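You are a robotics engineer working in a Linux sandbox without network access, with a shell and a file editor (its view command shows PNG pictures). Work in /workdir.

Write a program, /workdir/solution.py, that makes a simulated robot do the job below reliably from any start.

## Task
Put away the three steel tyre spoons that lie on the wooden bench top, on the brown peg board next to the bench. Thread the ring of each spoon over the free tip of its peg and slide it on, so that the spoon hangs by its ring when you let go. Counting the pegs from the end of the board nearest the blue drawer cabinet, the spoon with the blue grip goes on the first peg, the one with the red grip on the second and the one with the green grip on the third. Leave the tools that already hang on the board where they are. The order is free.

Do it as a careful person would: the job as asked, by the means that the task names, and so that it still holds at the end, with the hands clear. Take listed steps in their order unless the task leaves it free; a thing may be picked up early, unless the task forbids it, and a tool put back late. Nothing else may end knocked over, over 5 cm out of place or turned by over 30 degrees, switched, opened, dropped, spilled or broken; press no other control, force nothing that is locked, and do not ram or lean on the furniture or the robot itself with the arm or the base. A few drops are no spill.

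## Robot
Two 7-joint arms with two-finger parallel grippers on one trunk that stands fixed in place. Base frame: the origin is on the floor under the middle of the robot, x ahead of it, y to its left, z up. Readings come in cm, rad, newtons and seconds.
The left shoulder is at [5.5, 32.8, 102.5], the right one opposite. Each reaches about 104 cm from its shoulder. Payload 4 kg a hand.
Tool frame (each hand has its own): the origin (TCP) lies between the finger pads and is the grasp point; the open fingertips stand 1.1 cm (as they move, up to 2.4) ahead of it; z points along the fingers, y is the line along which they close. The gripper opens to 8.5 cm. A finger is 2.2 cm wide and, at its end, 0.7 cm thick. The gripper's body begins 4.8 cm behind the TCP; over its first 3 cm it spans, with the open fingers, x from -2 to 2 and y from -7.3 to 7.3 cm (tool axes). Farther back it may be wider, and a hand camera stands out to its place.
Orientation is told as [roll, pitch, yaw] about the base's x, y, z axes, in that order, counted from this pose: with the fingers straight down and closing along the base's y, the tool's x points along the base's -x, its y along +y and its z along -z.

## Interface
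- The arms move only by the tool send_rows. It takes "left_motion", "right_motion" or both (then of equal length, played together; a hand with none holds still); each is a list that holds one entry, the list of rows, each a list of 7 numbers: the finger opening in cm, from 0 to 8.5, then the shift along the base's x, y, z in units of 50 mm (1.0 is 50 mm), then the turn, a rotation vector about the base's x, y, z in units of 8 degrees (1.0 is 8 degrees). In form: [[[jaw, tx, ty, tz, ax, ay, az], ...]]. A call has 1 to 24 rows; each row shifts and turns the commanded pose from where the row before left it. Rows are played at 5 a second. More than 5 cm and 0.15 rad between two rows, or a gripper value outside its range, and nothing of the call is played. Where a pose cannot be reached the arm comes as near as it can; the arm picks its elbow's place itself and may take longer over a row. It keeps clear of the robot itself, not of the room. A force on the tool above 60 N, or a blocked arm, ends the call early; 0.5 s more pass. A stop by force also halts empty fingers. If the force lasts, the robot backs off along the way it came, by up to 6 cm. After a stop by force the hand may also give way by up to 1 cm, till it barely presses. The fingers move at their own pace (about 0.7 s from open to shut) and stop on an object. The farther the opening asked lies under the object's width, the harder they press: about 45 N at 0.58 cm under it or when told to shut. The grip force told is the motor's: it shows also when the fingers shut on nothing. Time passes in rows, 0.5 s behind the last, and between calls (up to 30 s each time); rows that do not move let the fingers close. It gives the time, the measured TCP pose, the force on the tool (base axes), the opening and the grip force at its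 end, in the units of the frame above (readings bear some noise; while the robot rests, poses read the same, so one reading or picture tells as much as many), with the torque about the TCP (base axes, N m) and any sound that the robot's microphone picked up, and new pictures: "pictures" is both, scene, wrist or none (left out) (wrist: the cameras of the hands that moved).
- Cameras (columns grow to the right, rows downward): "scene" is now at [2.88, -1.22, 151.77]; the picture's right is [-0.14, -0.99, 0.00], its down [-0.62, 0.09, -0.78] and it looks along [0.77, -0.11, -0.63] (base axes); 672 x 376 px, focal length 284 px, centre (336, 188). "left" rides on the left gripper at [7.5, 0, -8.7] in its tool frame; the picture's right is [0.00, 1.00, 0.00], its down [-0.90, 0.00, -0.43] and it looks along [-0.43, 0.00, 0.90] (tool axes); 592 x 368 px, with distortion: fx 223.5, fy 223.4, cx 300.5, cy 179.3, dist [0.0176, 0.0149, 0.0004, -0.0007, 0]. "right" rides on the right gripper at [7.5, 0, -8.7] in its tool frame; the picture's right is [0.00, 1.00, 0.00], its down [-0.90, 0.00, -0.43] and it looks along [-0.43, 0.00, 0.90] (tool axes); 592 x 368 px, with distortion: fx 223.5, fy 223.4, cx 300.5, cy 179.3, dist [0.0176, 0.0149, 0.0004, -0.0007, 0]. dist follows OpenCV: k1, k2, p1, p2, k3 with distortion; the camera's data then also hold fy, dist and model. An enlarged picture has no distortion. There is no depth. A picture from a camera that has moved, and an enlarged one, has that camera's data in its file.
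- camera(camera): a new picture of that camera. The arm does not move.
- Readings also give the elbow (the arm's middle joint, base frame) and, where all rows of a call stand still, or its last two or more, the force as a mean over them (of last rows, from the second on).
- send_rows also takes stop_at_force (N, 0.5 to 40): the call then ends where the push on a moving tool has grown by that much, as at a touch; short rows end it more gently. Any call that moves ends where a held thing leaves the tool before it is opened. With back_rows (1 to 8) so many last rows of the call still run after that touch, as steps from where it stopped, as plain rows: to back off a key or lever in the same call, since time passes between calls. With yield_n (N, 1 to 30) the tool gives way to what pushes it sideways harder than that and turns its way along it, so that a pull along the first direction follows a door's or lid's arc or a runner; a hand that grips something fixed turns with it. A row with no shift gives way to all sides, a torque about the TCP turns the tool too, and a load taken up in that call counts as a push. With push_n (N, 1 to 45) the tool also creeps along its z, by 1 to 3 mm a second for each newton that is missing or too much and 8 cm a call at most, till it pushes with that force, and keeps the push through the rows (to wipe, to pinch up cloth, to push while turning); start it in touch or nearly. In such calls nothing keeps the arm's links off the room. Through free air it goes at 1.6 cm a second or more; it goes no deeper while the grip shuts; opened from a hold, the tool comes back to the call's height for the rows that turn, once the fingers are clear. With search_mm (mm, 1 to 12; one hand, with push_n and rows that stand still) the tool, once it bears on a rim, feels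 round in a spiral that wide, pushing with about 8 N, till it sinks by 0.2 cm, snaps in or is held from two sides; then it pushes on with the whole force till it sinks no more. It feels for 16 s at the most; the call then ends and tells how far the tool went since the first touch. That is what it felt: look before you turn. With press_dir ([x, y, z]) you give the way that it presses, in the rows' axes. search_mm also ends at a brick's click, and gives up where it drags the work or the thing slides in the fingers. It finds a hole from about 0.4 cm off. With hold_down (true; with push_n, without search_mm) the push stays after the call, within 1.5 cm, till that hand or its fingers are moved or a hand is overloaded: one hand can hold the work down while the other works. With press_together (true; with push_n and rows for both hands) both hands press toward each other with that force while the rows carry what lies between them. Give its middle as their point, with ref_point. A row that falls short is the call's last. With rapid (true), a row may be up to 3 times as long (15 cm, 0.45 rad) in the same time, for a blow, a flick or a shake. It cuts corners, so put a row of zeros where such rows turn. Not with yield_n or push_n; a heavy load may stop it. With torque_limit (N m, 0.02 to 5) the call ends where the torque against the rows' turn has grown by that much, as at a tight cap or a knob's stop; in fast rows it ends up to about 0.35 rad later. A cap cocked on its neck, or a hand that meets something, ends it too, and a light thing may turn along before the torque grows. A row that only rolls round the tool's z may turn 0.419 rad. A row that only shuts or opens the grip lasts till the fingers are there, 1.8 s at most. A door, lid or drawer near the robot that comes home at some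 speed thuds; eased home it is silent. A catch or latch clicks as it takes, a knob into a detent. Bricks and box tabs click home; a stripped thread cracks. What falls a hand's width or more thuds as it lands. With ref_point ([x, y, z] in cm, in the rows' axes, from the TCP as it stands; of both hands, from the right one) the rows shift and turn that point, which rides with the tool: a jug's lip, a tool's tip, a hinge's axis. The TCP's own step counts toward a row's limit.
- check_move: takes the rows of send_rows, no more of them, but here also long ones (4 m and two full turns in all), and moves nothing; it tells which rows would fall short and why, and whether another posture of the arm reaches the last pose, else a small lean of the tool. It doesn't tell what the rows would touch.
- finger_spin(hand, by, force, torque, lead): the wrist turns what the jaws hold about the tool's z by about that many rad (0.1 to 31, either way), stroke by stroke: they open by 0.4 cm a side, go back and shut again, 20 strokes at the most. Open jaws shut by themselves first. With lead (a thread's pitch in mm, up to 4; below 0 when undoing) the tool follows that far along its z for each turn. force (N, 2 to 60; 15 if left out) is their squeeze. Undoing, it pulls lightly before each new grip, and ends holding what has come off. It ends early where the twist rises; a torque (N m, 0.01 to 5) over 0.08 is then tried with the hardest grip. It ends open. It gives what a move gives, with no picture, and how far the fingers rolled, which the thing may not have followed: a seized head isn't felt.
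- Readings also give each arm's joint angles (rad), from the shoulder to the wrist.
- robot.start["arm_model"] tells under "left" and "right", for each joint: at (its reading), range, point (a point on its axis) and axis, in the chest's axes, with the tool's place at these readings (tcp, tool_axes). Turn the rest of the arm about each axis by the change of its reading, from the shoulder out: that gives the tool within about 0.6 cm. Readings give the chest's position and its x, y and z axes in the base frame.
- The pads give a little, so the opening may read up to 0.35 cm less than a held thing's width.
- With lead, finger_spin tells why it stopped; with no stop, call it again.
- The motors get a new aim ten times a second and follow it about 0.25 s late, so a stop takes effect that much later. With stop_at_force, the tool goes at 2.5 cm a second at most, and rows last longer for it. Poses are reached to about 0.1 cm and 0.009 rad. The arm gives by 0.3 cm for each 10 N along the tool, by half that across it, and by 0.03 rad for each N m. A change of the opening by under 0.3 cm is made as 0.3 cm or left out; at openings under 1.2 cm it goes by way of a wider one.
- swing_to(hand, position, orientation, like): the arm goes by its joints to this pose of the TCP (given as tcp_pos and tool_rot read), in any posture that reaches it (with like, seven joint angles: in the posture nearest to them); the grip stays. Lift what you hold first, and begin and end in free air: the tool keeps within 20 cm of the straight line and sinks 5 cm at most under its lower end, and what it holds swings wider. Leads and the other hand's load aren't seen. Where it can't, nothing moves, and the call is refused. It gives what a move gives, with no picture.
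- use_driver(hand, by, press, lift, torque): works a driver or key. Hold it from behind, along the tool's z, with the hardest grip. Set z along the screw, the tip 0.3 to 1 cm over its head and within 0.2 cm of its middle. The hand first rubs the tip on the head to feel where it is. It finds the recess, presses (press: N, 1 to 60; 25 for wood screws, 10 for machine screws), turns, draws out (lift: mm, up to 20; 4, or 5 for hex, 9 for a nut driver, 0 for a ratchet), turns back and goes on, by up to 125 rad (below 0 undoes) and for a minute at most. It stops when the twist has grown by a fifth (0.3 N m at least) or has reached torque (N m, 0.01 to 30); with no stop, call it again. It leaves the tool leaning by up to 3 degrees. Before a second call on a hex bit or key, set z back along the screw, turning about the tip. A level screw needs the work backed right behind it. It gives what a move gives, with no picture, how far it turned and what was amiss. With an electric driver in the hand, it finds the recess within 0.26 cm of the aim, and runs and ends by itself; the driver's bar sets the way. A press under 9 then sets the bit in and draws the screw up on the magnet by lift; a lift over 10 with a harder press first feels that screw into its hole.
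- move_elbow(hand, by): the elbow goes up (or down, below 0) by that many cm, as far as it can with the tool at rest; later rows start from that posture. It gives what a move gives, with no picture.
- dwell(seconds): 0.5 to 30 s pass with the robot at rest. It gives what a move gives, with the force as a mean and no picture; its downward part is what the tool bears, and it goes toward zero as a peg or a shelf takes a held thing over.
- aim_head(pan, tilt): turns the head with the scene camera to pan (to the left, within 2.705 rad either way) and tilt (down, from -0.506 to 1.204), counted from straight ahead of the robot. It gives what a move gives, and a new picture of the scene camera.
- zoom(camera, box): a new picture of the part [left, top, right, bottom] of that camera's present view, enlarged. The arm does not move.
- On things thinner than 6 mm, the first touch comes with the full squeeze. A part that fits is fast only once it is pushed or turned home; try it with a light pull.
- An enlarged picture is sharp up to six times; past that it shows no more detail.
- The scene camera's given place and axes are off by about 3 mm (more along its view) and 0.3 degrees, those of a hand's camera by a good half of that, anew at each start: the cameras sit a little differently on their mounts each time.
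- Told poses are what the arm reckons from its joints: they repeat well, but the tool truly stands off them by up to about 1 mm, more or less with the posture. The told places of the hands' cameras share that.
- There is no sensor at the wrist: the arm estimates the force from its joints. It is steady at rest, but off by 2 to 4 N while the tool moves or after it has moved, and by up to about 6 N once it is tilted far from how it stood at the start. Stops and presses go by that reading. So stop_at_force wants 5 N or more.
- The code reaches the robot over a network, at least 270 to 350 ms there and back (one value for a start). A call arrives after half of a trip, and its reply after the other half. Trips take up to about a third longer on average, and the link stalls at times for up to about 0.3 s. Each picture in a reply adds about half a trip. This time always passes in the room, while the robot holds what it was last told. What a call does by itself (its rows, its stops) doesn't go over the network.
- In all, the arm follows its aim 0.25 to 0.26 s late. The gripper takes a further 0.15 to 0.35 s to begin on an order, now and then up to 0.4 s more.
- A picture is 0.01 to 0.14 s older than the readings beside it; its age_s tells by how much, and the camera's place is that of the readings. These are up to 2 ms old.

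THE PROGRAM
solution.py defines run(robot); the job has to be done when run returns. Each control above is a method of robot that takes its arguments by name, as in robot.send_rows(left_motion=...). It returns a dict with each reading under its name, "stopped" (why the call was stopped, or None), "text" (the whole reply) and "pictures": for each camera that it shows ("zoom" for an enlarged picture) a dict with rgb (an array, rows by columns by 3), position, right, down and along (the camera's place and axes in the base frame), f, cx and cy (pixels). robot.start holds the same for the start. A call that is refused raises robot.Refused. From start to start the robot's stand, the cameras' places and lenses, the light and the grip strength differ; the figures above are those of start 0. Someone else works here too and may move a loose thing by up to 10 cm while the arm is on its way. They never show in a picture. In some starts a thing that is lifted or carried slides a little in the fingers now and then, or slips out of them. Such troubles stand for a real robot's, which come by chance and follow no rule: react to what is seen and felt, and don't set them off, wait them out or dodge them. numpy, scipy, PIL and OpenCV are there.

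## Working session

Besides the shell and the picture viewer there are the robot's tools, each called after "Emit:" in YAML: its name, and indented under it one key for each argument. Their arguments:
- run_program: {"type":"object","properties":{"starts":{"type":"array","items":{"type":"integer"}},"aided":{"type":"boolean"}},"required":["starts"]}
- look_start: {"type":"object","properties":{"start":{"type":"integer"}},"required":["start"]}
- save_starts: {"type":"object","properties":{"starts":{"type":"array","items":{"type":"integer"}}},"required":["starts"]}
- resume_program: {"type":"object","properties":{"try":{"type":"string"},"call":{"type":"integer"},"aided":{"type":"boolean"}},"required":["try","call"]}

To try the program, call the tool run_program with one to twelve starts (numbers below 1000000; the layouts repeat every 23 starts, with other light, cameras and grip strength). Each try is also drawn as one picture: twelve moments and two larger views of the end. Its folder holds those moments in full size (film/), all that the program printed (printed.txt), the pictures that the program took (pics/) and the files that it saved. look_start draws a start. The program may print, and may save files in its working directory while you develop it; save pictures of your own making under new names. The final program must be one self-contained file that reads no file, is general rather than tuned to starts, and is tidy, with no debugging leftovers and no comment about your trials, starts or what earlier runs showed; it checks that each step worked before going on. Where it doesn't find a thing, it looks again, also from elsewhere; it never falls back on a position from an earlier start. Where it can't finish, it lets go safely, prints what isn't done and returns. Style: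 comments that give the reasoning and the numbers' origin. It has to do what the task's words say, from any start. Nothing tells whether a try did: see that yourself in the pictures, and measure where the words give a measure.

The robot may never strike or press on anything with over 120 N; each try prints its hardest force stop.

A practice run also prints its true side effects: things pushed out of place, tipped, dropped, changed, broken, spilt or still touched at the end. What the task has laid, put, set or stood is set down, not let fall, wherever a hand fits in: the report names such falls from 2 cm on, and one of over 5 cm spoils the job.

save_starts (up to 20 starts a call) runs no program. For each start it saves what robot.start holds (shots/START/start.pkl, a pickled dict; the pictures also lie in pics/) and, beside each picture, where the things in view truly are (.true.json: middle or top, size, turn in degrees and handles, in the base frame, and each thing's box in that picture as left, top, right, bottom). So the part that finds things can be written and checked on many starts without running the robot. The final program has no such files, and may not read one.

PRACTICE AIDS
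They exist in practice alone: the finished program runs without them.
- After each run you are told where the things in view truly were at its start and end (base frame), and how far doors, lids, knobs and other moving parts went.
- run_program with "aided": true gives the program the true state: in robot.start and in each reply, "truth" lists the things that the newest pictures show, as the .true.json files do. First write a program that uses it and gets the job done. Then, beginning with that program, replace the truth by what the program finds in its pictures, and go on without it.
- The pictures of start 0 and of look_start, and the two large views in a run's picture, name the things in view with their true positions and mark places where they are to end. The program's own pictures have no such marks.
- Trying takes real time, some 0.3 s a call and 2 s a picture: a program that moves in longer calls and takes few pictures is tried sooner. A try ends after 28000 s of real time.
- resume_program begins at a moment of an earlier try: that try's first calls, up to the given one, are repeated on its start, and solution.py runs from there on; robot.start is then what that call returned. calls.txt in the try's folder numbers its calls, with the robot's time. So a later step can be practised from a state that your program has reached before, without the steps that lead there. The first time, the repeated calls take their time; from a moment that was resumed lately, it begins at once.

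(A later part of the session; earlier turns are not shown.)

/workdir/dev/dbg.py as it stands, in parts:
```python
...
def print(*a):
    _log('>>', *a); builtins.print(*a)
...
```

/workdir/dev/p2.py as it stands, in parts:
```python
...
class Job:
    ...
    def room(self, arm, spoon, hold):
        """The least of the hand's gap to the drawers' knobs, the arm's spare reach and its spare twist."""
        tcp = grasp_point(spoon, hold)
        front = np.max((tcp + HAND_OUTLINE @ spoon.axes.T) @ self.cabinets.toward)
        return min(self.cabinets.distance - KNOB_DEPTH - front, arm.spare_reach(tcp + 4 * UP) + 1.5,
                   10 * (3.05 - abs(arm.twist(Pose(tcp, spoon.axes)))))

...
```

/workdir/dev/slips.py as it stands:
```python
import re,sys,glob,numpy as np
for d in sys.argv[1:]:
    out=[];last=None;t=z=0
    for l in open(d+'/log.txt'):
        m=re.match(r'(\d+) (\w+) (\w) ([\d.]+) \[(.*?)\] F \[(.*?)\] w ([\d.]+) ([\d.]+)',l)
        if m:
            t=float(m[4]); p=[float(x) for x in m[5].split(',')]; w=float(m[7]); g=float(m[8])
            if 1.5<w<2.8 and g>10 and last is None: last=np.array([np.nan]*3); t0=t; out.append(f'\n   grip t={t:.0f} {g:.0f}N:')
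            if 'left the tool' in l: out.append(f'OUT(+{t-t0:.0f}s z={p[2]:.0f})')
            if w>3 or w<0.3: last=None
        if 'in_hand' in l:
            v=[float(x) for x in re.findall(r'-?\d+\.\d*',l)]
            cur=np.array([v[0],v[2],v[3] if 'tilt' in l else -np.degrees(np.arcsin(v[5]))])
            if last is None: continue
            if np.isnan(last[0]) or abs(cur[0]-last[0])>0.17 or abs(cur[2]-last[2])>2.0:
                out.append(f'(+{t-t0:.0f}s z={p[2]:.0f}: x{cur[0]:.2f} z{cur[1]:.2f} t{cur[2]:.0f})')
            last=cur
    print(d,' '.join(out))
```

Emit:
run_program:
  starts: [3,4,8,11,12,13,14,15]

```text
start 3: the program ran to its end; ended at 577 s after 276 calls; force stops 0; side effects: none; picture: runs/015_start3/film.png
truly, at the start (base frame, cm): kart tyre spoon middle [33.0, -3.1, 86.5], turned 0.0 degrees; kart tyre spoon middle [40.9, 17.0, 86.5], turned 90.0 degrees; second peg top [80.9, -50.5, 138.3], turned -90.0 degrees; kart tyre spoon middle [48.6, -8.0, 86.5], turned 90.0 degrees; first peg top [80.9, -41.9, 138.3], turned -90.0 degrees; shop rag middle [40.8, 35.2, 86.1], its own corners [[50.7, 24.8, 86.1], [51.3, 44.5, 86.1], [31.4, 45.2, 86.1], [30.8, 25.5, 86.1]], 100% lying open; black valve cap drawer middle [75.3, 40.0, 114.5], slid to 0.0 (shut 0.0, open 14.0); green valve cap drawer middle [75.3, 26.5, 114.5], slid to 0.0 (shut 0.0, open 14.0); seventy millimetre extension drawer middle [75.3, 40.0, 106.0], slid to -0.0 (shut 0.0, open 14.0); snap-in stem drawer middle [75.3, 26.5, 106.0], slid to 0.0 (shut 0.0, open 14.0); chrome bolt drawer middle [75.3, 40.0, 97.5], slid to 0.0 (shut 0.0, open 14.0); black bolt drawer middle [75.3, 26.5, 97.5], slid to 0.0 (shut 0.0, open 14.0); fifty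 millimetre extension drawer middle [75.3, -14.0, 114.5], slid to -0.0 (shut 0.0, open 14.0); silver valve cap drawer middle [75.3, 13.0, 114.5], slid to 0.0 (shut 0.0, open 14.0); black nut drawer middle [75.3, -14.0, 106.0], slid to 0.0 (shut 0.0, open 14.0); clamp-in stem drawer middle [75.3, 13.0, 106.0], slid to 0.0 (shut 0.0, open 14.0)
truly, at the end (base frame, cm): kart tyre spoon middle [80.9, -59.1, 123.4], turned 90.0 degrees; third peg top [80.9, -59.1, 138.3], turned -90.0 degrees; kart tyre spoon middle [81.1, -50.5, 127.1], turned 90.0 degrees; second peg top [80.9, -50.5, 138.3], turned -90.0 degrees; kart tyre spoon middle [81.0, -41.9, 125.9], turned 90.0 degrees; first peg top [80.9, -41.9, 138.3], turned -90.0 degrees; shop rag middle [40.8, 35.2, 86.1], its own corners [[50.7, 24.8, 86.1], [51.3, 44.5, 86.1], [31.4, 45.2, 86.1], [30.8, 25.5, 86.1]], 100% lying open; hub ring middle [38.0, 74.7, 86.5], turned -90.0 degrees; fifty millimetre extension drawer middle [75.3, -14.0, 114.5], slid to -0.0 (shut 0.0, open 14.0); hub nut spanner middle [81.5, -67.7, 122.3], turned -90.0 degrees; black nut drawer middle [75.3, -14.0, 106.0], slid to 0.0 (shut 0.0, open 14.0)
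truly, parts that move: black valve cap drawer slides from 0 (shut) to 140 (open) mm: 0 at the start, 0 to 0 on the way, 0 at the end; green valve cap drawer slides from 0 (shut) to 140 (open) mm: 0 at the start, 0 to 0 on the way, 0 at the end; seventy millimetre extension drawer slides from 0 (shut) to 140 (open) mm: -0 at the start, -0 to -0 on the way, -0 at the end; snap-in stem drawer slides from 0 (shut) to 140 (open) mm: 0 at the start, 0 to 0 on the way, 0 at the end; chrome bolt drawer slides from 0 (shut) to 140 (open) mm: 0 at the start, 0 to 0 on the way, 0 at the end; black bolt drawer slides from 0 (shut) to 140 (open) mm: 0 at the start, 0 to 0 on the way, 0 at the end; fifty millimetre extension drawer slides from 0 (shut) to 140 (open) mm: -0 at the start, -0 to -0 on the way, -0 at the end; silver valve cap drawer slides from 0 (shut) to 140 (open) mm: 0 at the start, 0 to 0 on the way, 0 at the end
blue spoon: it no longer lies where it did
blue spoon: a move was stopped (stopped in row 4 (right hand): the held thing left the tool; the commanded pose is now the measured one)
green spoon: it has slid too far in the fingers
green spoon: a move was stopped (stopped in row 7 (right hand): the held thing left the tool; the commanded pose is now the measured one)
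green spoon: a move was stopped (stopped in row 4 (right hand): the held thing left the tool; the commanded pose is now the measured one)
green spoon: it has slid too far in the fingers
green spoon: a move was stopped (stopped in row 4 (right hand): the held thing left the tool; the commanded pose is now the measured one)
The blue spoon hangs on peg 1.
The red spoon hangs on peg 2.
The green spoon hangs on peg 3.

start 4: the program ran to its end; ended at 668 s after 319 calls; force stops 0; side effects: none; picture: runs/015_start4/film.png
truly, at the start (base frame, cm): kart tyre spoon middle [28.0, 1.9, 86.5], turned 0.0 degrees; kart tyre spoon middle [35.9, 22.0, 86.5], turned 90.0 degrees; second peg top [75.9, -45.5, 138.3], turned -90.0 degrees; kart tyre spoon middle [43.6, -3.0, 86.5], turned 90.0 degrees; first peg top [75.9, -36.9, 138.3], turned -90.0 degrees; shop rag middle [35.8, 40.2, 86.1], its own corners [[45.7, 29.8, 86.1], [46.3, 49.5, 86.1], [26.4, 50.2, 86.1], [25.8, 30.5, 86.1]], 100% lying open; green valve cap drawer middle [70.3, 31.5, 114.5], slid to 0.0 (shut 0.0, open 14.0); snap-in stem drawer middle [70.3, 31.5, 106.0], slid to 0.0 (shut 0.0, open 14.0); black valve cap drawer middle [70.3, 45.0, 114.5], slid to 0.0 (shut 0.0, open 14.0); seventy millimetre extension drawer middle [70.3, 45.0, 106.0], slid to -0.0 (shut 0.0, open 14.0); wheel bolt middle [69.8, 32.2, 97.8], turned -104.0 degrees; black bolt drawer middle [70.3, 31.5, 97.5], slid to 0.0 (shut 0.0, open 14.0); silver valve cap drawer middle [70.3, 18.0, 114.5], slid to 0.0 (shut 0.0, open 14.0); clamp-in stem drawer middle [70.3, 18.0, 106.0], slid to 0.0 (shut 0.0, open 14.0); wheel bolt middle [69.8, 45.4, 97.8], turned -90.0 degrees; chrome bolt drawer middle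 [70.3, 45.0, 97.5], slid to 0.0 (shut 0.0, open 14.0)
truly, at the end (base frame, cm): kart tyre spoon middle [76.2, -54.1, 123.4], turned -90.0 degrees; third peg top [75.9, -54.1, 138.3], turned -90.0 degrees; kart tyre spoon middle [76.3, -45.5, 127.1], turned 90.0 degrees; second peg top [75.9, -45.5, 138.3], turned -90.0 degrees; kart tyre spoon middle [76.2, -36.9, 125.9], turned 90.0 degrees; first peg top [75.9, -36.9, 138.3], turned -90.0 degrees; shop rag middle [35.8, 40.2, 86.1], its own corners [[45.7, 29.8, 86.1], [46.3, 49.5, 86.1], [26.4, 50.2, 86.1], [25.8, 30.5, 86.1]], 100% lying open; hub nut spanner middle [76.5, -62.7, 122.3], turned -90.0 degrees; hub ring middle [33.0, 79.7, 86.5], turned -90.0 degrees; fifty millimetre extension drawer middle [70.3, -9.0, 114.5], slid to 0.0 (shut 0.0, open 14.0); valve extension middle [69.2, -9.0, 113.0], turned -104.0 degrees; black valve cap drawer middle [70.3, 45.0, 114.5], slid to 0.0 (shut 0.0, open 14.0)
truly, parts that move: green valve cap drawer slides from 0 (shut) to 140 (open) mm: 0 at the start, 0 to 0 on the way, 0 at the end; snap-in stem drawer slides from 0 (shut) to 140 (open) mm: 0 at the start, 0 to 0 on the way, 0 at the end; black valve cap drawer slides from 0 (shut) to 140 (open) mm: 0 at the start, 0 to 0 on the way, 0 at the end; seventy millimetre extension drawer slides from 0 (shut) to 140 (open) mm: -0 at the start, -0 to -0 on the way, -0 at the end; black bolt drawer slides from 0 (shut) to 140 (open) mm: 0 at the start, 0 to 0 on the way, 0 at the end; silver valve cap drawer slides from 0 (shut) to 140 (open) mm: 0 at the start, 0 to 0 on the way, 0 at the end; clamp-in stem drawer slides from 0 (shut) to 140 (open) mm: 0 at the start, 0 to 0 on the way, 0 at the end; chrome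 bolt drawer slides from 0 (shut) to 140 (open) mm: 0 at the start, 0 to 0 on the way, 0 at the end
red spoon: a move was stopped (stopped in row 4 (right hand): the held thing left the tool; the commanded pose is now the measured one)
red spoon: it sits too near the fingertips
While clearing the right hand: a move was stopped (stopped in row 10 (right hand): the held thing left the tool; the commanded pose is now the measured one)
blue spoon: a move was stopped (stopped in row 4 (right hand): the held thing left the tool; the commanded pose is now the measured one)
blue spoon: it has slid too far in the fingers
green spoon: a move was stopped (stopped in row 11 (right hand): the held thing left the tool; the commanded pose is now the measured one)
green spoon: a move was stopped (stopped in row 5 (right hand): the held thing left the tool; the commanded pose is now the measured one)
green spoon: a move was stopped (stopped in row 10 (right hand): the held thing left the tool; the commanded pose is now the measured one)
green spoon: a move was stopped (stopped in row 4 (right hand): the held thing left the tool; the commanded pose is now the measured one)
green spoon: a move was stopped (stopped in row 4 (right hand): the held thing left the tool; the commanded pose is now the measured one)
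green spoon: it doesn't show between the fingers
The blue spoon hangs on peg 1.
The red spoon hangs on peg 2.
The green spoon hangs on peg 3.

start 8: the program ran to its end; ended at 359 s after 174 calls; force stops 0; side effects: none; picture: runs/015_start8/film.png
truly, at the start (base frame, cm): kart tyre spoon middle [33.0, 1.9, 86.5], turned 0.0 degrees; third peg top [80.9, -54.1, 138.3], turned -90.0 degrees; kart tyre spoon middle [40.9, 22.0, 86.5], turned 90.0 degrees; second peg top [80.9, -45.5, 138.3], turned -90.0 degrees; kart tyre spoon middle [48.6, -3.0, 86.5], turned 90.0 degrees; first peg top [80.9, -36.9, 138.3], turned -90.0 degrees; shop rag middle [40.8, 40.2, 86.1], its own corners [[50.7, 29.8, 86.1], [51.3, 49.5, 86.1], [31.4, 50.2, 86.1], [30.8, 30.5, 86.1]], 100% lying open; green valve cap drawer middle [75.3, 31.5, 114.5], slid to 0.0 (shut 0.0, open 14.0); snap-in stem drawer middle [75.3, 31.5, 106.0], slid to 0.0 (shut 0.0, open 14.0); black valve cap drawer middle [75.3, 45.0, 114.5], slid to 0.0 (shut 0.0, open 14.0); seventy millimetre extension drawer middle [75.3, 45.0, 106.0], slid to -0.0 (shut 0.0, open 14.0); black bolt drawer middle [75.3, 31.5, 97.5], slid to 0.0 (shut 0.0, open 14.0); silver valve cap drawer middle [75.3, 18.0, 114.5], slid to 0.0 (shut 0.0, open 14.0); clamp-in stem drawer middle [75.3, 18.0, 106.0], slid to 0.0 (shut 0.0, open 14.0); chrome bolt drawer middle [75.3, 45.0, 97.5], slid to 0.0 (shut 0.0, open 14.0); wheel stud middle [74.9, 17.1, 98.1], turned -83.0 degrees
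truly, at the end (base frame, cm): kart tyre spoon middle [80.9, -54.1, 123.4], turned 89.0 degrees; third peg top [80.9, -54.1, 138.3], turned -90.0 degrees; kart tyre spoon middle [81.1, -45.5, 127.1], turned 90.0 degrees; second peg top [80.9, -45.5, 138.3], turned -90.0 degrees; kart tyre spoon middle [57.4, 19.6, 86.5], turned 138.0 degrees; first peg top [80.9, -36.9, 138.3], turned -90.0 degrees; shop rag middle [40.8, 40.2, 86.1], its own corners [[50.7, 29.8, 86.1], [51.3, 49.5, 86.1], [31.4, 50.2, 86.1], [30.8, 30.5, 86.1]], 100% lying open; hub nut spanner middle [81.5, -62.7, 122.3], turned -90.0 degrees; hub ring middle [38.0, 79.7, 86.5], turned -90.0 degrees; fifty millimetre extension drawer middle [75.3, -9.0, 114.5], slid to 0.0 (shut 0.0, open 14.0)
truly, parts that move: green valve cap drawer slides from 0 (shut) to 140 (open) mm: 0 at the start, 0 to 0 on the way, 0 at the end; snap-in stem drawer slides from 0 (shut) to 140 (open) mm: 0 at the start, 0 to 0 on the way, 0 at the end; black valve cap drawer slides from 0 (shut) to 140 (open) mm: 0 at the start, 0 to 0 on the way, 0 at the end; seventy millimetre extension drawer slides from 0 (shut) to 140 (open) mm: -0 at the start, -0 to -0 on the way, -0 at the end; black bolt drawer slides from 0 (shut) to 140 (open) mm: 0 at the start, 0 to 0 on the way, 0 at the end; silver valve cap drawer slides from 0 (shut) to 140 (open) mm: 0 at the start, 0 to 0 on the way, 0 at the end; clamp-in stem drawer slides from 0 (shut) to 140 (open) mm: 0 at the start, 0 to 0 on the way, 0 at the end; chrome bolt drawer slides from 0 (shut) to 140 (open) mm: 0 at the start, 0 to 0 on the way, 0 at the end
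red spoon: it no longer lies where it did
blue spoon: a move was stopped (stopped in row 12 (right hand): the held thing left the tool; the commanded pose is now the measured one)
blue spoon: neither hand has room to take it where it lies
blue spoon: neither hand has room to take it where it lies
blue spoon: neither hand has room to take it where it lies
Not done: the blue spoon is not on its peg.
The red spoon hangs on peg 2.
The green spoon hangs on peg 3.

start 11: the program ran to its end; ended at 358 s after 179 calls; force stops 0; side effects: none; picture: runs/015_start11/film.png
truly, at the start (base frame, cm): kart tyre spoon middle [33.0, 1.9, 86.5], turned 0.0 degrees; third peg top [80.9, -54.1, 138.3], turned -90.0 degrees; kart tyre spoon middle [40.9, 22.0, 86.5], turned 90.0 degrees; second peg top [80.9, -45.5, 138.3], turned -90.0 degrees; kart tyre spoon middle [48.6, -3.0, 86.5], turned 90.0 degrees; first peg top [80.9, -36.9, 138.3], turned -90.0 degrees; shop rag middle [40.8, 40.2, 86.1], its own corners [[50.7, 29.8, 86.1], [51.3, 49.5, 86.1], [31.4, 50.2, 86.1], [30.8, 30.5, 86.1]], 100% lying open; green valve cap drawer middle [75.3, 31.5, 114.5], slid to 0.0 (shut 0.0, open 14.0); snap-in stem drawer middle [75.3, 31.5, 106.0], slid to 0.0 (shut 0.0, open 14.0); black valve cap drawer middle [75.3, 45.0, 114.5], slid to 0.0 (shut 0.0, open 14.0); seventy millimetre extension drawer middle [75.3, 45.0, 106.0], slid to 0.0 (shut 0.0, open 14.0); black bolt drawer middle [75.3, 31.5, 97.5], slid to 0.0 (shut 0.0, open 14.0); silver valve cap drawer middle [75.3, 18.0, 114.5], slid to 0.0 (shut 0.0, open 14.0); clamp-in stem drawer middle [75.3, 18.0, 106.0], slid to 0.0 (shut 0.0, open 14.0); chrome bolt drawer middle [75.3, 45.0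, 97.5], slid to 0.0 (shut 0.0, open 14.0); wheel stud middle [74.9, 17.1, 98.1], turned -83.0 degrees
truly, at the end (base frame, cm): kart tyre spoon middle [81.0, -54.1, 123.4], turned 90.0 degrees; third peg top [80.9, -54.1, 138.3], turned -90.0 degrees; kart tyre spoon middle [81.1, -45.5, 127.1], turned 90.0 degrees; second peg top [80.9, -45.5, 138.3], turned -90.0 degrees; kart tyre spoon middle [81.2, -36.9, 125.9], turned 90.0 degrees; first peg top [80.9, -36.9, 138.3], turned -90.0 degrees; shop rag middle [40.8, 40.2, 86.1], its own corners [[50.7, 29.8, 86.1], [51.3, 49.5, 86.1], [31.4, 50.2, 86.1], [30.8, 30.5, 86.1]], 100% lying open; hub nut spanner middle [81.5, -62.7, 122.3], turned -90.0 degrees; hub ring middle [38.0, 79.7, 86.5], turned -90.0 degrees; fifty millimetre extension drawer middle [75.3, -9.0, 114.5], slid to -0.0 (shut 0.0, open 14.0)
truly, parts that move: green valve cap drawer slides from 0 (shut) to 140 (open) mm: 0 at the start, 0 to 0 on the way, 0 at the end; snap-in stem drawer slides from 0 (shut) to 140 (open) mm: 0 at the start, 0 to 0 on the way, 0 at the end; black valve cap drawer slides from 0 (shut) to 140 (open) mm: 0 at the start, 0 to 0 on the way, 0 at the end; seventy millimetre extension drawer slides from 0 (shut) to 140 (open) mm: 0 at the start, 0 to 0 on the way, 0 at the end; black bolt drawer slides from 0 (shut) to 140 (open) mm: 0 at the start, 0 to 0 on the way, 0 at the end; silver valve cap drawer slides from 0 (shut) to 140 (open) mm: 0 at the start, 0 to 0 on the way, 0 at the end; clamp-in stem drawer slides from 0 (shut) to 140 (open) mm: 0 at the start, 0 to 0 on the way, 0 at the end; chrome bolt drawer slides from 0 (shut) to 140 (open) mm: 0 at the start, 0 to 0 on the way, 0 at the end
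red spoon: a move was stopped (stopped in row 6 (right hand): the held thing left the tool; the commanded pose is now the measured one)
red spoon: a move was stopped (stopped in row 4 (right hand): the held thing left the tool; the commanded pose is now the measured one)
green spoon: a move was stopped (stopped in row 4 (right hand): the held thing left the tool; the commanded pose is now the measured one)
The blue spoon hangs on peg 1.
The red spoon hangs on peg 2.
The green spoon hangs on peg 3.

start 12: the program ran to its end; ended at 284 s after 139 calls; force stops 0; side effects: none; picture: runs/015_start12/film.png
truly, at the start (base frame, cm): kart tyre spoon middle [33.0, -3.1, 86.5], turned 0.0 degrees; third peg top [80.9, -59.1, 138.3], turned -90.0 degrees; kart tyre spoon middle [40.9, 17.0, 86.5], turned 90.0 degrees; second peg top [80.9, -50.5, 138.3], turned -90.0 degrees; kart tyre spoon middle [48.6, -8.0, 86.5], turned 90.0 degrees; first peg top [80.9, -41.9, 138.3], turned -90.0 degrees; shop rag middle [40.8, 35.2, 86.1], its own corners [[50.7, 24.8, 86.1], [51.3, 44.5, 86.1], [31.4, 45.2, 86.1], [30.8, 25.5, 86.1]], 100% lying open; black valve cap drawer middle [75.3, 40.0, 114.5], slid to 0.0 (shut 0.0, open 14.0); green valve cap drawer middle [75.3, 26.5, 114.5], slid to 0.0 (shut 0.0, open 14.0); seventy millimetre extension drawer middle [75.3, 40.0, 106.0], slid to -0.0 (shut 0.0, open 14.0); snap-in stem drawer middle [75.3, 26.5, 106.0], slid to 0.0 (shut 0.0, open 14.0); chrome bolt drawer middle [75.3, 40.0, 97.5], slid to 0.0 (shut 0.0, open 14.0); black bolt drawer middle [75.3, 26.5, 97.5], slid to 0.0 (shut 0.0, open 14.0); fifty millimetre extension drawer middle [75.3, -14.0, 114.5], slid to 0.0 (shut 0.0,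 open 14.0); silver valve cap drawer middle [75.3, 13.0, 114.5], slid to 0.0 (shut 0.0, open 14.0); black nut drawer middle [75.3, -14.0, 106.0], slid to 0.0 (shut 0.0, open 14.0)
truly, at the end (base frame, cm): kart tyre spoon middle [81.1, -59.1, 123.4], turned 90.0 degrees; third peg top [80.9, -59.1, 138.3], turned -90.0 degrees; kart tyre spoon middle [81.2, -50.5, 127.1], turned 90.0 degrees; second peg top [80.9, -50.5, 138.3], turned -90.0 degrees; kart tyre spoon middle [81.1, -41.9, 125.9], turned 90.0 degrees; first peg top [80.9, -41.9, 138.3], turned -90.0 degrees; shop rag middle [40.8, 35.2, 86.1], its own corners [[50.7, 24.8, 86.1], [51.3, 44.5, 86.1], [31.4, 45.2, 86.1], [30.8, 25.5, 86.1]], 100% lying open; hub ring middle [38.0, 74.7, 86.5], turned -90.0 degrees; fifty millimetre extension drawer middle [75.3, -14.0, 114.5], slid to 0.0 (shut 0.0, open 14.0); hub nut spanner middle [81.5, -67.7, 122.3], turned -90.0 degrees; black nut drawer middle [75.3, -14.0, 106.0], slid to 0.0 (shut 0.0, open 14.0)
truly, parts that move: black valve cap drawer slides from 0 (shut) to 140 (open) mm: 0 at the start, 0 to 0 on the way, 0 at the end; green valve cap drawer slides from 0 (shut) to 140 (open) mm: 0 at the start, 0 to 0 on the way, 0 at the end; seventy millimetre extension drawer slides from 0 (shut) to 140 (open) mm: -0 at the start, -0 to -0 on the way, -0 at the end; snap-in stem drawer slides from 0 (shut) to 140 (open) mm: 0 at the start, 0 to 0 on the way, 0 at the end; chrome bolt drawer slides from 0 (shut) to 140 (open) mm: 0 at the start, 0 to 0 on the way, 0 at the end; black bolt drawer slides from 0 (shut) to 140 (open) mm: 0 at the start, 0 to 0 on the way, 0 at the end; fifty millimetre extension drawer slides from 0 (shut) to 140 (open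) mm: 0 at the start, 0 to 0 on the way, 0 at the end; silver valve cap drawer slides from 0 (shut) to 140 (open) mm: 0 at the start, 0 to 0 on the way, 0 at the end
red spoon: it no longer lies where it did
The blue spoon hangs on peg 1.
The red spoon hangs on peg 2.
The green spoon hangs on peg 3.

start 13: the program ran to its end; ended at 403 s after 194 calls; force stops 0; side effects: none; picture: runs/015_start13/film.png
truly, at the start (base frame, cm): kart tyre spoon middle [28.0, 1.9, 86.5], turned 0.0 degrees; kart tyre spoon middle [35.9, 22.0, 86.5], turned 90.0 degrees; second peg top [75.9, -45.5, 138.3], turned -90.0 degrees; kart tyre spoon middle [43.6, -3.0, 86.5], turned 90.0 degrees; first peg top [75.9, -36.9, 138.3], turned -90.0 degrees; shop rag middle [35.8, 40.2, 86.1], its own corners [[45.7, 29.8, 86.1], [46.3, 49.5, 86.1], [26.4, 50.2, 86.1], [25.8, 30.5, 86.1]], 100% lying open; green valve cap drawer middle [70.3, 31.5, 114.5], slid to 0.0 (shut 0.0, open 14.0); snap-in stem drawer middle [70.3, 31.5, 106.0], slid to 0.0 (shut 0.0, open 14.0); black valve cap drawer middle [70.3, 45.0, 114.5], slid to 0.0 (shut 0.0, open 14.0); seventy millimetre extension drawer middle [70.3, 45.0, 106.0], slid to 0.0 (shut 0.0, open 14.0); wheel bolt middle [69.8, 32.2, 97.8], turned -104.0 degrees; black bolt drawer middle [70.3, 31.5, 97.5], slid to 0.0 (shut 0.0, open 14.0); silver valve cap drawer middle [70.3, 18.0, 114.5], slid to 0.0 (shut 0.0, open 14.0); clamp-in stem drawer middle [70.3, 18.0, 106.0], slid to 0.0 (shut 0.0, open 14.0); wheel bolt middle [69.8, 45.4, 97.8], turned -90.0 degrees; chrome bolt drawer middle [70.3, 45.0, 97.5], slid to 0.0 (shut 0.0, open 14.0)
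truly, at the end (base frame, cm): kart tyre spoon middle [76.0, -54.1, 123.4], turned 90.0 degrees; third peg top [75.9, -54.1, 138.3], turned -90.0 degrees; kart tyre spoon middle [76.0, -45.5, 127.1], turned 90.0 degrees; second peg top [75.9, -45.5, 138.3], turned -90.0 degrees; kart tyre spoon middle [76.0, -36.9, 125.9], turned 90.0 degrees; first peg top [75.9, -36.9, 138.3], turned -90.0 degrees; shop rag middle [35.8, 40.2, 86.1], its own corners [[45.7, 29.8, 86.1], [46.3, 49.5, 86.1], [26.4, 50.2, 86.1], [25.8, 30.5, 86.1]], 100% lying open; hub nut spanner middle [76.5, -62.7, 122.3], turned -90.0 degrees; hub ring middle [33.0, 79.7, 86.5], turned -90.0 degrees; fifty millimetre extension drawer middle [70.3, -9.0, 114.5], slid to -0.0 (shut 0.0, open 14.0); valve extension middle [69.2, -9.0, 113.0], turned -104.0 degrees; black valve cap drawer middle [70.3, 45.0, 114.5], slid to 0.0 (shut 0.0, open 14.0)
truly, parts that move: green valve cap drawer slides from 0 (shut) to 140 (open) mm: 0 at the start, 0 to 0 on the way, 0 at the end; snap-in stem drawer slides from 0 (shut) to 140 (open) mm: 0 at the start, 0 to 0 on the way, 0 at the end; black valve cap drawer slides from 0 (shut) to 140 (open) mm: 0 at the start, 0 to 0 on the way, 0 at the end; seventy millimetre extension drawer slides from 0 (shut) to 140 (open) mm: 0 at the start, 0 to 0 on the way, 0 at the end; black bolt drawer slides from 0 (shut) to 140 (open) mm: 0 at the start, 0 to 0 on the way, 0 at the end; silver valve cap drawer slides from 0 (shut) to 140 (open) mm: 0 at the start, 0 to 0 on the way, 0 at the end; clamp-in stem drawer slides from 0 (shut) to 140 (open) mm: 0 at the start, 0 to 0 on the way, 0 at the end; chrome bolt drawer slides from 0 (shut) to 140 (open) mm: 0 at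 the start, 0 to 0 on the way, 0 at the end
blue spoon: it has slid too far in the fingers
blue spoon: it no longer lies where it did
blue spoon: a move was stopped (stopped in row 4 (right hand): the held thing left the tool; the commanded pose is now the measured one)
green spoon: a move was stopped (stopped in row 4 (right hand): the held thing left the tool; the commanded pose is now the measured one)
The blue spoon hangs on peg 1.
The red spoon hangs on peg 2.
The green spoon hangs on peg 3.

start 14: the program ran to its end; ended at 471 s after 225 calls; force stops 0; side effects: none; picture: runs/015_start14/film.png
truly, at the start (base frame, cm): kart tyre spoon middle [33.0, 1.9, 86.5], turned 0.0 degrees; third peg top [80.9, -54.1, 138.3], turned -90.0 degrees; kart tyre spoon middle [40.9, 22.0, 86.5], turned 90.0 degrees; second peg top [80.9, -45.5, 138.3], turned -90.0 degrees; kart tyre spoon middle [48.6, -3.0, 86.5], turned 90.0 degrees; first peg top [80.9, -36.9, 138.3], turned -90.0 degrees; shop rag middle [40.8, 40.2, 86.1], its own corners [[50.7, 29.8, 86.1], [51.3, 49.5, 86.1], [31.4, 50.2, 86.1], [30.8, 30.5, 86.1]], 100% lying open; green valve cap drawer middle [75.3, 31.5, 114.5], slid to 0.0 (shut 0.0, open 14.0); snap-in stem drawer middle [75.3, 31.5, 106.0], slid to 0.0 (shut 0.0, open 14.0); black valve cap drawer middle [75.3, 45.0, 114.5], slid to 0.0 (shut 0.0, open 14.0); seventy millimetre extension drawer middle [75.3, 45.0, 106.0], slid to 0.0 (shut 0.0, open 14.0); black bolt drawer middle [75.3, 31.5, 97.5], slid to 0.0 (shut 0.0, open 14.0); silver valve cap drawer middle [75.3, 18.0, 114.5], slid to 0.0 (shut 0.0, open 14.0); clamp-in stem drawer middle [75.3, 18.0, 106.0], slid to 0.0 (shut 0.0, open 14.0);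 chrome bolt drawer middle [75.3, 45.0, 97.5], slid to 0.0 (shut 0.0, open 14.0); spare stud drawer middle [75.3, 18.0, 97.5], slid to 0.0 (shut 0.0, open 14.0)
truly, at the end (base frame, cm): kart tyre spoon middle [81.1, -54.1, 123.4], turned 90.0 degrees; third peg top [80.9, -54.1, 138.3], turned -90.0 degrees; kart tyre spoon middle [81.2, -45.5, 127.1], turned 90.0 degrees; second peg top [80.9, -45.5, 138.3], turned -90.0 degrees; kart tyre spoon middle [81.2, -36.9, 125.9], turned 90.0 degrees; first peg top [80.9, -36.9, 138.3], turned -90.0 degrees; shop rag middle [40.8, 40.2, 86.1], its own corners [[50.7, 29.8, 86.1], [51.3, 49.5, 86.1], [31.4, 50.2, 86.1], [30.8, 30.5, 86.1]], 100% lying open; hub nut spanner middle [81.5, -62.7, 122.3], turned -90.0 degrees; hub ring middle [38.0, 79.7, 86.5], turned -90.0 degrees; fifty millimetre extension drawer middle [75.3, -9.0, 114.5], slid to 0.0 (shut 0.0, open 14.0)
truly, parts that move: green valve cap drawer slides from 0 (shut) to 140 (open) mm: 0 at the start, 0 to 0 on the way, 0 at the end; snap-in stem drawer slides from 0 (shut) to 140 (open) mm: 0 at the start, 0 to 0 on the way, 0 at the end; black valve cap drawer slides from 0 (shut) to 140 (open) mm: 0 at the start, 0 to 0 on the way, 0 at the end; seventy millimetre extension drawer slides from 0 (shut) to 140 (open) mm: 0 at the start, 0 to 0 on the way, 0 at the end; black bolt drawer slides from 0 (shut) to 140 (open) mm: 0 at the start, 0 to 0 on the way, 0 at the end; silver valve cap drawer slides from 0 (shut) to 140 (open) mm: 0 at the start, 0 to 0 on the way, 0 at the end; clamp-in stem drawer slides from 0 (shut) to 140 (open) mm: 0 at the start, 0 to 0 on the way, 0 at the end; chrome bolt drawer slides from 0 (shut) to 140 (open)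 mm: 0 at the start, 0 to 0 on the way, 0 at the end
red spoon: a move was stopped (stopped in row 9 (right hand): the held thing left the tool; the commanded pose is now the measured one)
red spoon: it has slid too far in the fingers
red spoon: it no longer lies where it did
red spoon: a move was stopped (stopped in row 13 (right hand): the held thing left the tool; the commanded pose is now the measured one)
The blue spoon hangs on peg 1.
The red spoon hangs on peg 2.
The green spoon hangs on peg 3.

start 15: the program ran to its end; ended at 568 s after 255 calls; force stops 0; side effects: none; picture: runs/015_start15/film.png
truly, at the start (base frame, cm): kart tyre spoon middle [33.0, -3.1, 86.5], turned 0.0 degrees; third peg top [80.9, -59.1, 138.3], turned -90.0 degrees; kart tyre spoon middle [40.9, 17.0, 86.5], turned 90.0 degrees; second peg top [80.9, -50.5, 138.3], turned -90.0 degrees; kart tyre spoon middle [48.6, -8.0, 86.5], turned 90.0 degrees; first peg top [80.9, -41.9, 138.3], turned -90.0 degrees; shop rag middle [40.8, 35.2, 86.1], its own corners [[50.7, 24.8, 86.1], [51.3, 44.5, 86.1], [31.4, 45.2, 86.1], [30.8, 25.5, 86.1]], 100% lying open; black valve cap drawer middle [75.3, 40.0, 114.5], slid to 0.0 (shut 0.0, open 14.0); green valve cap drawer middle [75.3, 26.5, 114.5], slid to -0.0 (shut 0.0, open 14.0); seventy millimetre extension drawer middle [75.3, 40.0, 106.0], slid to -0.0 (shut 0.0, open 14.0); snap-in stem drawer middle [75.3, 26.5, 106.0], slid to 0.0 (shut 0.0, open 14.0); chrome bolt drawer middle [75.3, 40.0, 97.5], slid to 0.0 (shut 0.0, open 14.0); black bolt drawer middle [75.3, 26.5, 97.5], slid to 0.0 (shut 0.0, open 14.0); fifty millimetre extension drawer middle [75.3, -14.0, 114.5], slid to 0.0 (shut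 0.0, open 14.0); silver valve cap drawer middle [75.3, 13.0, 114.5], slid to 0.0 (shut 0.0, open 14.0); black nut drawer middle [75.3, -14.0, 106.0], slid to 0.0 (shut 0.0, open 14.0)
truly, at the end (base frame, cm): kart tyre spoon middle [81.0, -59.1, 123.4], turned 90.0 degrees; third peg top [80.9, -59.1, 138.3], turned -90.0 degrees; kart tyre spoon middle [81.1, -50.5, 127.1], turned 90.0 degrees; second peg top [80.9, -50.5, 138.3], turned -90.0 degrees; kart tyre spoon middle [81.1, -41.9, 125.9], turned 90.0 degrees; first peg top [80.9, -41.9, 138.3], turned -90.0 degrees; shop rag middle [40.8, 35.2, 86.1], its own corners [[50.7, 24.8, 86.1], [51.3, 44.5, 86.1], [31.4, 45.2, 86.1], [30.8, 25.5, 86.1]], 100% lying open; hub ring middle [38.0, 74.7, 86.5], turned -90.0 degrees; fifty millimetre extension drawer middle [75.3, -14.0, 114.5], slid to 0.0 (shut 0.0, open 14.0); hub nut spanner middle [81.5, -67.7, 122.3], turned -90.0 degrees; black nut drawer middle [75.3, -14.0, 106.0], slid to 0.0 (shut 0.0, open 14.0)
truly, parts that move: black valve cap drawer slides from 0 (shut) to 140 (open) mm: 0 at the start, 0 to 0 on the way, 0 at the end; green valve cap drawer slides from 0 (shut) to 140 (open) mm: -0 at the start, -0 to -0 on the way, -0 at the end; seventy millimetre extension drawer slides from 0 (shut) to 140 (open) mm: -0 at the start, -0 to -0 on the way, -0 at the end; snap-in stem drawer slides from 0 (shut) to 140 (open) mm: 0 at the start, 0 to 0 on the way, 0 at the end; chrome bolt drawer slides from 0 (shut) to 140 (open) mm: 0 at the start, 0 to 0 on the way, 0 at the end; black bolt drawer slides from 0 (shut) to 140 (open) mm: 0 at the start, 0 to 0 on the way, 0 at the end; fifty millimetre extension drawer slides from 0 (shut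) to 140 (open) mm: 0 at the start, 0 to 0 on the way, 0 at the end; silver valve cap drawer slides from 0 (shut) to 140 (open) mm: 0 at the start, 0 to 0 on the way, 0 at the end
red spoon: a move was stopped (stopped in row 4 (right hand): the held thing left the tool; the commanded pose is now the measured one)
red spoon: it doesn't show between the fingers
blue spoon: it has slid too far in the fingers
blue spoon: a move was stopped (stopped in row 13 (right hand): the held thing left the tool; the commanded pose is now the measured one)
green spoon: a move was stopped (stopped in row 12 (right hand): the held thing left the tool; the commanded pose is now the measured one)
The blue spoon hangs on peg 1.
The red spoon hangs on peg 2.
The green spoon hangs on peg 3.
```

```bash
cd /workdir
python3 dev/slips.py runs/015_*; cat > dev/land.py <<'E'
import re,sys
for d in sys.argv[1:]:
    L=open(d+'/log.txt').read().split('\n')
    mb=[l for l in L if l.strip().startswith('bench')][0]
    print(d, re.findall(r'float64\((\d+\.\d)',mb), mb.split(')) ')[-1][:24])
    for i,l in enumerate(L):
        if 'left the tool' in l and l[0].isdigit():
            m=re.match(r'(\d+) \w+ (\w) [\d.]+ \[(.*?)\].*in row (\d+)',l)
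            prev=[x for x in L[:i] if x[:1].isdigit() and 'send_rows' in x][-1]
            pz=re.match(r'\d+ \w+ \w [\d.]+ \[(.*?)\]',prev)[1]
            nx=[x for x in L[i:] if 'locate' in x]
            print('  ',m[1],m[2],'from',pz,'at',m[3],'row',m[4],'->',re.sub(r"array|[()']| +(?= )",'',nx[0])[10:] if nx else '')
E
python3 dev/land.py runs/015_*
```

```text
runs/015_start11 
   grip t=82 36N: OUT(+6s z=98) 
   grip t=115 35N: OUT(+2s z=92) 
   grip t=145 36N: (+10s z=132: x7.96 z2.54 t-2) 
   grip t=209 36N: (+11s z=132: x8.11 z2.44 t2) (+24s z=130: x7.66 z2.51 t2) 
   grip t=275 36N: OUT(+2s z=92) 
   grip t=304 36N: (+13s z=132: x8.20 z2.33 t-0) (+23s z=130: x7.66 z2.32 t-0)
runs/015_start12 
   grip t=99 26N: (+11s z=132: x8.12 z2.27 t-1) 
   grip t=165 26N: (+11s z=132: x8.14 z2.24 t-1) 
   grip t=231 25N: (+13s z=132: x8.15 z2.13 t-0)
runs/015_start13 
   grip t=82 32N: (+12s z=132: x8.17 z2.32 t-1) 
   grip t=149 32N: (+12s z=132: x2.13 z1.59 t-1) 
   grip t=221 31N: OUT(+4s z=92) 
   grip t=253 32N: (+10s z=132: x8.20 z2.32 t-2) (+17s z=130: x7.80 z2.31 t-1) 
   grip t=319 32N: OUT(+2s z=92) 
   grip t=348 31N: (+14s z=132: x7.95 z2.00 t1) (+22s z=131: x7.69 z2.01 t1)
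runs/015_start14 
   grip t=82 28N: OUT(+7s z=102) 
   grip t=115 28N: (+10s z=132: x8.14 z2.09 t-1) (+17s z=131: x2.55 z0.65 t0) 
   grip t=198 28N: OUT(+6s z=104) 
   grip t=252 28N: 
   grip t=289 27N: (+10s z=132: x8.21 z2.07 t-2) (+17s z=131: x7.33 z1.98 t-1) 
   grip t=353 28N: (+11s z=132: x8.12 z1.82 t2) (+18s z=131: x6.96 z1.86 t2) 
   grip t=419 28N: (+13s z=132: x8.18 z1.85 t-0) (+20s z=131: x7.79 z1.79 t0)
runs/015_start15 
   grip t=85 29N: OUT(+2s z=93) 
   grip t=117 28N: 
   grip t=176 29N: (+10s z=132: x7.73 z2.19 t-3) (+20s z=131: x7.53 z2.09 t-2) 
   grip t=244 29N: (+12s z=132: x8.07 z2.29 t-1) (+19s z=131: x2.24 z1.82 t-1) 
   grip t=312 29N: OUT(+7s z=106) 
   grip t=364 29N: (+10s z=132: x8.96 z2.35 t-2) (+18s z=130: x8.64 z2.18 t-1) 
   grip t=432 28N: OUT(+11s z=110) 
   grip t=481 29N: 
   grip t=519 29N: (+9s z=132: x7.87 z1.62 t4)
runs/015_start3 
   grip t=82 20N: (+11s z=132: x7.83 z2.21 t-1) (+18s z=131: x7.53 z2.12 t-0) 
   grip t=165 20N: 
   grip t=202 20N: OUT(+2s z=92) 
   grip t=232 20N: (+10s z=132: x8.19 z2.14 t-2) (+17s z=130: x7.87 z1.96 t-1) 
   grip t=297 21N: (+14s z=132: x8.20 z1.70 t2) (+21s z=131: x3.39 z3.07 t-18) 
   grip t=367 19N: OUT(+5s z=104) 
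   grip t=400 20N: OUT(+2s z=92) 
   grip t=430 20N: (+8s z=132: x8.11 z1.91 t-0) (+16s z=130: x2.21 z1.33 t-1) (+20s z=132: x3.20 z3.23 t-19) 
   grip t=495 20N: OUT(+2s z=92) 
   grip t=525 20N: (+9s z=132: x8.15 z1.68 t2)
runs/015_start4 
   grip t=80 42N: OUT(+2s z=92) 
   grip t=110 43N: (+12s z=132: x8.14 z2.09 t2) OUT(+20s z=96) 
   grip t=159 43N: (+10s z=132: x7.77 z2.06 t-1) (+24s z=130: x7.55 z1.96 t-1) 
   grip t=224 43N: OUT(+2s z=92) 
   grip t=254 43N: (+11s z=132: x2.52 z1.70 t-1) 
   grip t=306 43N: (+10s z=132: x8.09 z2.15 t-4) (+18s z=131: x7.76 z1.93 t-2) 
   grip t=372 43N: OUT(+12s z=110) 
   grip t=418 43N: OUT(+5s z=100) 
   grip t=452 43N: OUT(+6s z=109) 
   grip t=487 43N: OUT(+2s z=92) 
   grip t=519 42N: OUT(+2s z=92) 
   grip t=550 43N: (+9s z=132: x8.15 z1.90 t-1) 
   grip t=617 43N: (+10s z=132: x8.16 z1.82 t-0) (+18s z=131: x7.70 z1.81 t-0) (+30s z=130: x7.25 z1.76 t-0)
runs/015_start8 
   grip t=106 29N: 
   grip t=144 28N: (+10s z=132: x7.79 z2.13 t-2) (+17s z=131: x7.58 z2.05 t-2) 
   grip t=210 29N: OUT(+12s z=132) 
   grip t=254 29N: (+13s z=132: x7.97 z1.48 t5) (+21s z=131: x7.15 z1.56 t5)
runs/015_start11 ['67.3'] [ 46.4    8.32 132.  ] [
   43 r from 46.39, 8.37, 92.42 at 46.52, 8.29, 98.15 row 6 -> ed] -> ring, [56.41, 13.59, 86.63], u, [0.78, 0.62, 0. ]
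   58 r from 49.77, 8.15, 88.38 at 49.72, 8.16, 92.46 row 4 -> ed] -> ring, [56.34, 13.75, 86.62], u, [0.8, 0.6, 0. ]
   137 r from 33.08, -3.64, 88.42 at 33.13, -3.67, 92.35 row 4 -> reen] -> ring, [ 33.07, -11.86, 86.68], u, [ 0.01, -1. , 0. ]
runs/015_start12 ['67.8'] [ 46.85   7.49 132.  ] [
runs/015_start13 ['63.1'] [ 42.13  12.16 132.  ] [
   107 r from 41.0, 2.9, 92.42 at 42.11, 12.15, 92.46 row 4 -> lue] -> ring, [49.94, 17.81, 86.75], u, [0.75, 0.66, 0. ]
   154 r from 28.3, -3.58, 88.44 at 28.38, -3.51, 92.46 row 4 -> reen] -> ring, [ 29.22, -11.55, 86.69], u, [ 0., -1., 0.]
runs/015_start14 ['67.6'] [ 46.65   8.03 132.  ] [
   43 r from 46.63, 8.0, 92.38 at 46.64, 8.0, 101.94 row 9 -> ed] -> ring, [53.75, 18.06, 86.63], u, [0.54, 0.84, 0. ]
   98 r from 46.67, 8.06, 92.32 at 46.68, 7.98, 103.87 row 13 -> ed] -> ring, [62.02, 23.4 , 86.6 ], u, [0.7 , 0.71, 0. ]
runs/015_start15 ['67.6'] [ 46.69   8.02 132.  ] [
   41 r from 42.68, 17.18, 88.5 at 42.7, 17.22, 92.51 row 4 -> ed] -> ring, [50.98, 16.92, 86.62], u, [ 1. , -0.04, 0. ]
   147 r from 46.68, 7.99, 92.47 at 46.75, 7.99, 106.36 row 13 -> lue] -> ring, [60.63, 18.43, 86.62], u, [0.85, 0.52, 0. ]
   196 r from 46.8, 8.16, 92.44 at 46.65, 7.98, 110.36 row 12 -> reen] -> ring, [59.68, 20.23, 86.74], u, [0.67, 0.74, 0. ]
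runs/015_start3 ['67.9'] [ 46.78   7.92 132.  ] [
   100 r from 46.78, 8.0, 88.39 at 46.77, 8.01, 92.42 row 4 -> lue] -> ring, [53.24, 12.86, 86.6 ], u, [0.7 , 0.71, 0. ]
   178 r from 46.78, 7.9, 92.29 at 46.76, 7.78, 103.64 row 7 -> reen] -> ring, [54.46, 14.37, 86.67], u, [0.71, 0.7 , 0. ]
   192 r from 48.09, 9.33, 88.46 at 48.08, 9.31, 92.42 row 4 -> reen] -> ring, [54.92, 14.18, 86.67], u, [0.71, 0.71, 0. ]
   236 r from 42.57, 4.0, 88.4 at 42.6, 3.95, 92.49 row 4 -> reen] -> ring, [48.95, 8.99, 86.64], u, [0.7 , 0.71, 0. ]
runs/015_start4 ['62.6'] [ 41.65  12.49 132.  ] [
   41 r from 38.03, 21.99, 88.41 at 38.0, 22.01, 92.41 row 4 -> ed] -> ring, [45.98, 21.84, 86.53], u, [1. , 0.01, 0. ]
   63 r from 41.66, 12.48, 104.0 at 41.64, 12.57, 96.39 row 10 -> ed] -> ring, [48.43, 20.66, 86.52], u, [0.63, 0.77, 0. ]
   110 r from 47.03, -3.05, 88.4 at 47.02, -3.01, 92.44 row 4 -> lue] -> ring, [55.01, -2.64, 86.54], u, [1. , 0.07, 0. ]
   184 r from 41.57, 12.63, 92.37 at 41.62, 12.48, 110.08 row 11 -> reen] -> ring, [52.55, 24.1 , 86.6 ], u, [0.81, 0.59, 0. ]
   201 r from 41.63, 12.47, 92.38 at 41.65, 12.47, 99.75 row 5 -> reen] -> ring, [46.73, 19.4 , 86.58], u, [0.66, 0.75, 0. ]
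   217 r from 41.7, 12.44, 92.32 at 41.63, 12.58, 109.16 row 10 -> reen] -> ring, [50.79, 24.08, 86.63], u, [0.62, 0.79, 0. ]
   232 r from 45.95, 17.76, 88.41 at 45.97, 17.84, 92.42 row 4 -> reen] -> ring, [51.5 , 23.77, 86.61], u, [0.63, 0.78, 0. ]
   247 r from 46.6, 17.65, 88.37 at 46.51, 17.66, 92.33 row 4 -> reen] -> ring, [51.36, 23.87, 86.62], u, [0.63, 0.78, 0. ]
runs/015_start8 ['67.9'] [ 46.96   7.69 132.  ] [
   104 r from 47.06, 7.68, 105.62 at 47.03, 7.69, 132.07 row 12 -> lue] -> ring, [66.14, 28.23, 86.67], u, [0.68, 0.73, 0. ]
```

```bash
cd /workdir && cat > dev/caught.py <<'E'
import re,sys,pickle,cv2,numpy as np
ims=[]
for d in sys.argv[1:]:
    L=open(d+'/log.txt').read().split('\n')
    for i,l in enumerate(L):
        if l.startswith('>>') and ('slid too far' in l or "show between" in l):
            n=[int(x.split()[0]) for x in L[:i] if re.match(r'\d+ camera',x)][-1]
            o=pickle.load(open(f'{d}/{n:03d}.pkl','rb')); im=o['pictures']['right']['rgb'][20:368,126:474].copy()
            cv2.putText(im,f"{d[5:]} {n} w{o['right_opening']}",(3,14),0,.5,(255,255,0),1); ims.append(cv2.resize(im,(330,330)))
            print(d,n,o['right_tcp_pos'],o['right_opening'],L[i-1][:60] if 'in_hand' in L[i-1] else '-')
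while len(ims)%4: ims.append(ims[0]*0)
cv2.imwrite('/tmp/a.png',np.vstack([np.hstack(ims[k:k+4]) for k in range(0,len(ims),4)])[...,::-1])
E
python3 dev/caught.py runs/015_*
```

```text
runs/015_start13 77 [42.09, 12.08, 132.03] 2.41     in_hand [ 2.13 -0.21  1.59] tilt -0.8 creep -0.58
runs/015_start14 66 [66.78, -45.49, 130.78] 2.37 -
runs/015_start15 61 [46.7, 8.07, 131.97] 2.24 -
runs/015_start15 123 [66.61, -41.98, 130.54] 2.39 -
runs/015_start3 154 [66.61, -59.08, 130.54] 2.35 -
runs/015_start3 214 [66.74, -58.93, 130.48] 2.4 -
runs/015_start4 129 [41.61, 12.44, 132.08] 2.42     in_hand [2.52 0.11 1.7 ] tilt -0.9 creep -0.13
runs/015_start4 271 [61.9, -54.11, 130.68] 2.22 -
```

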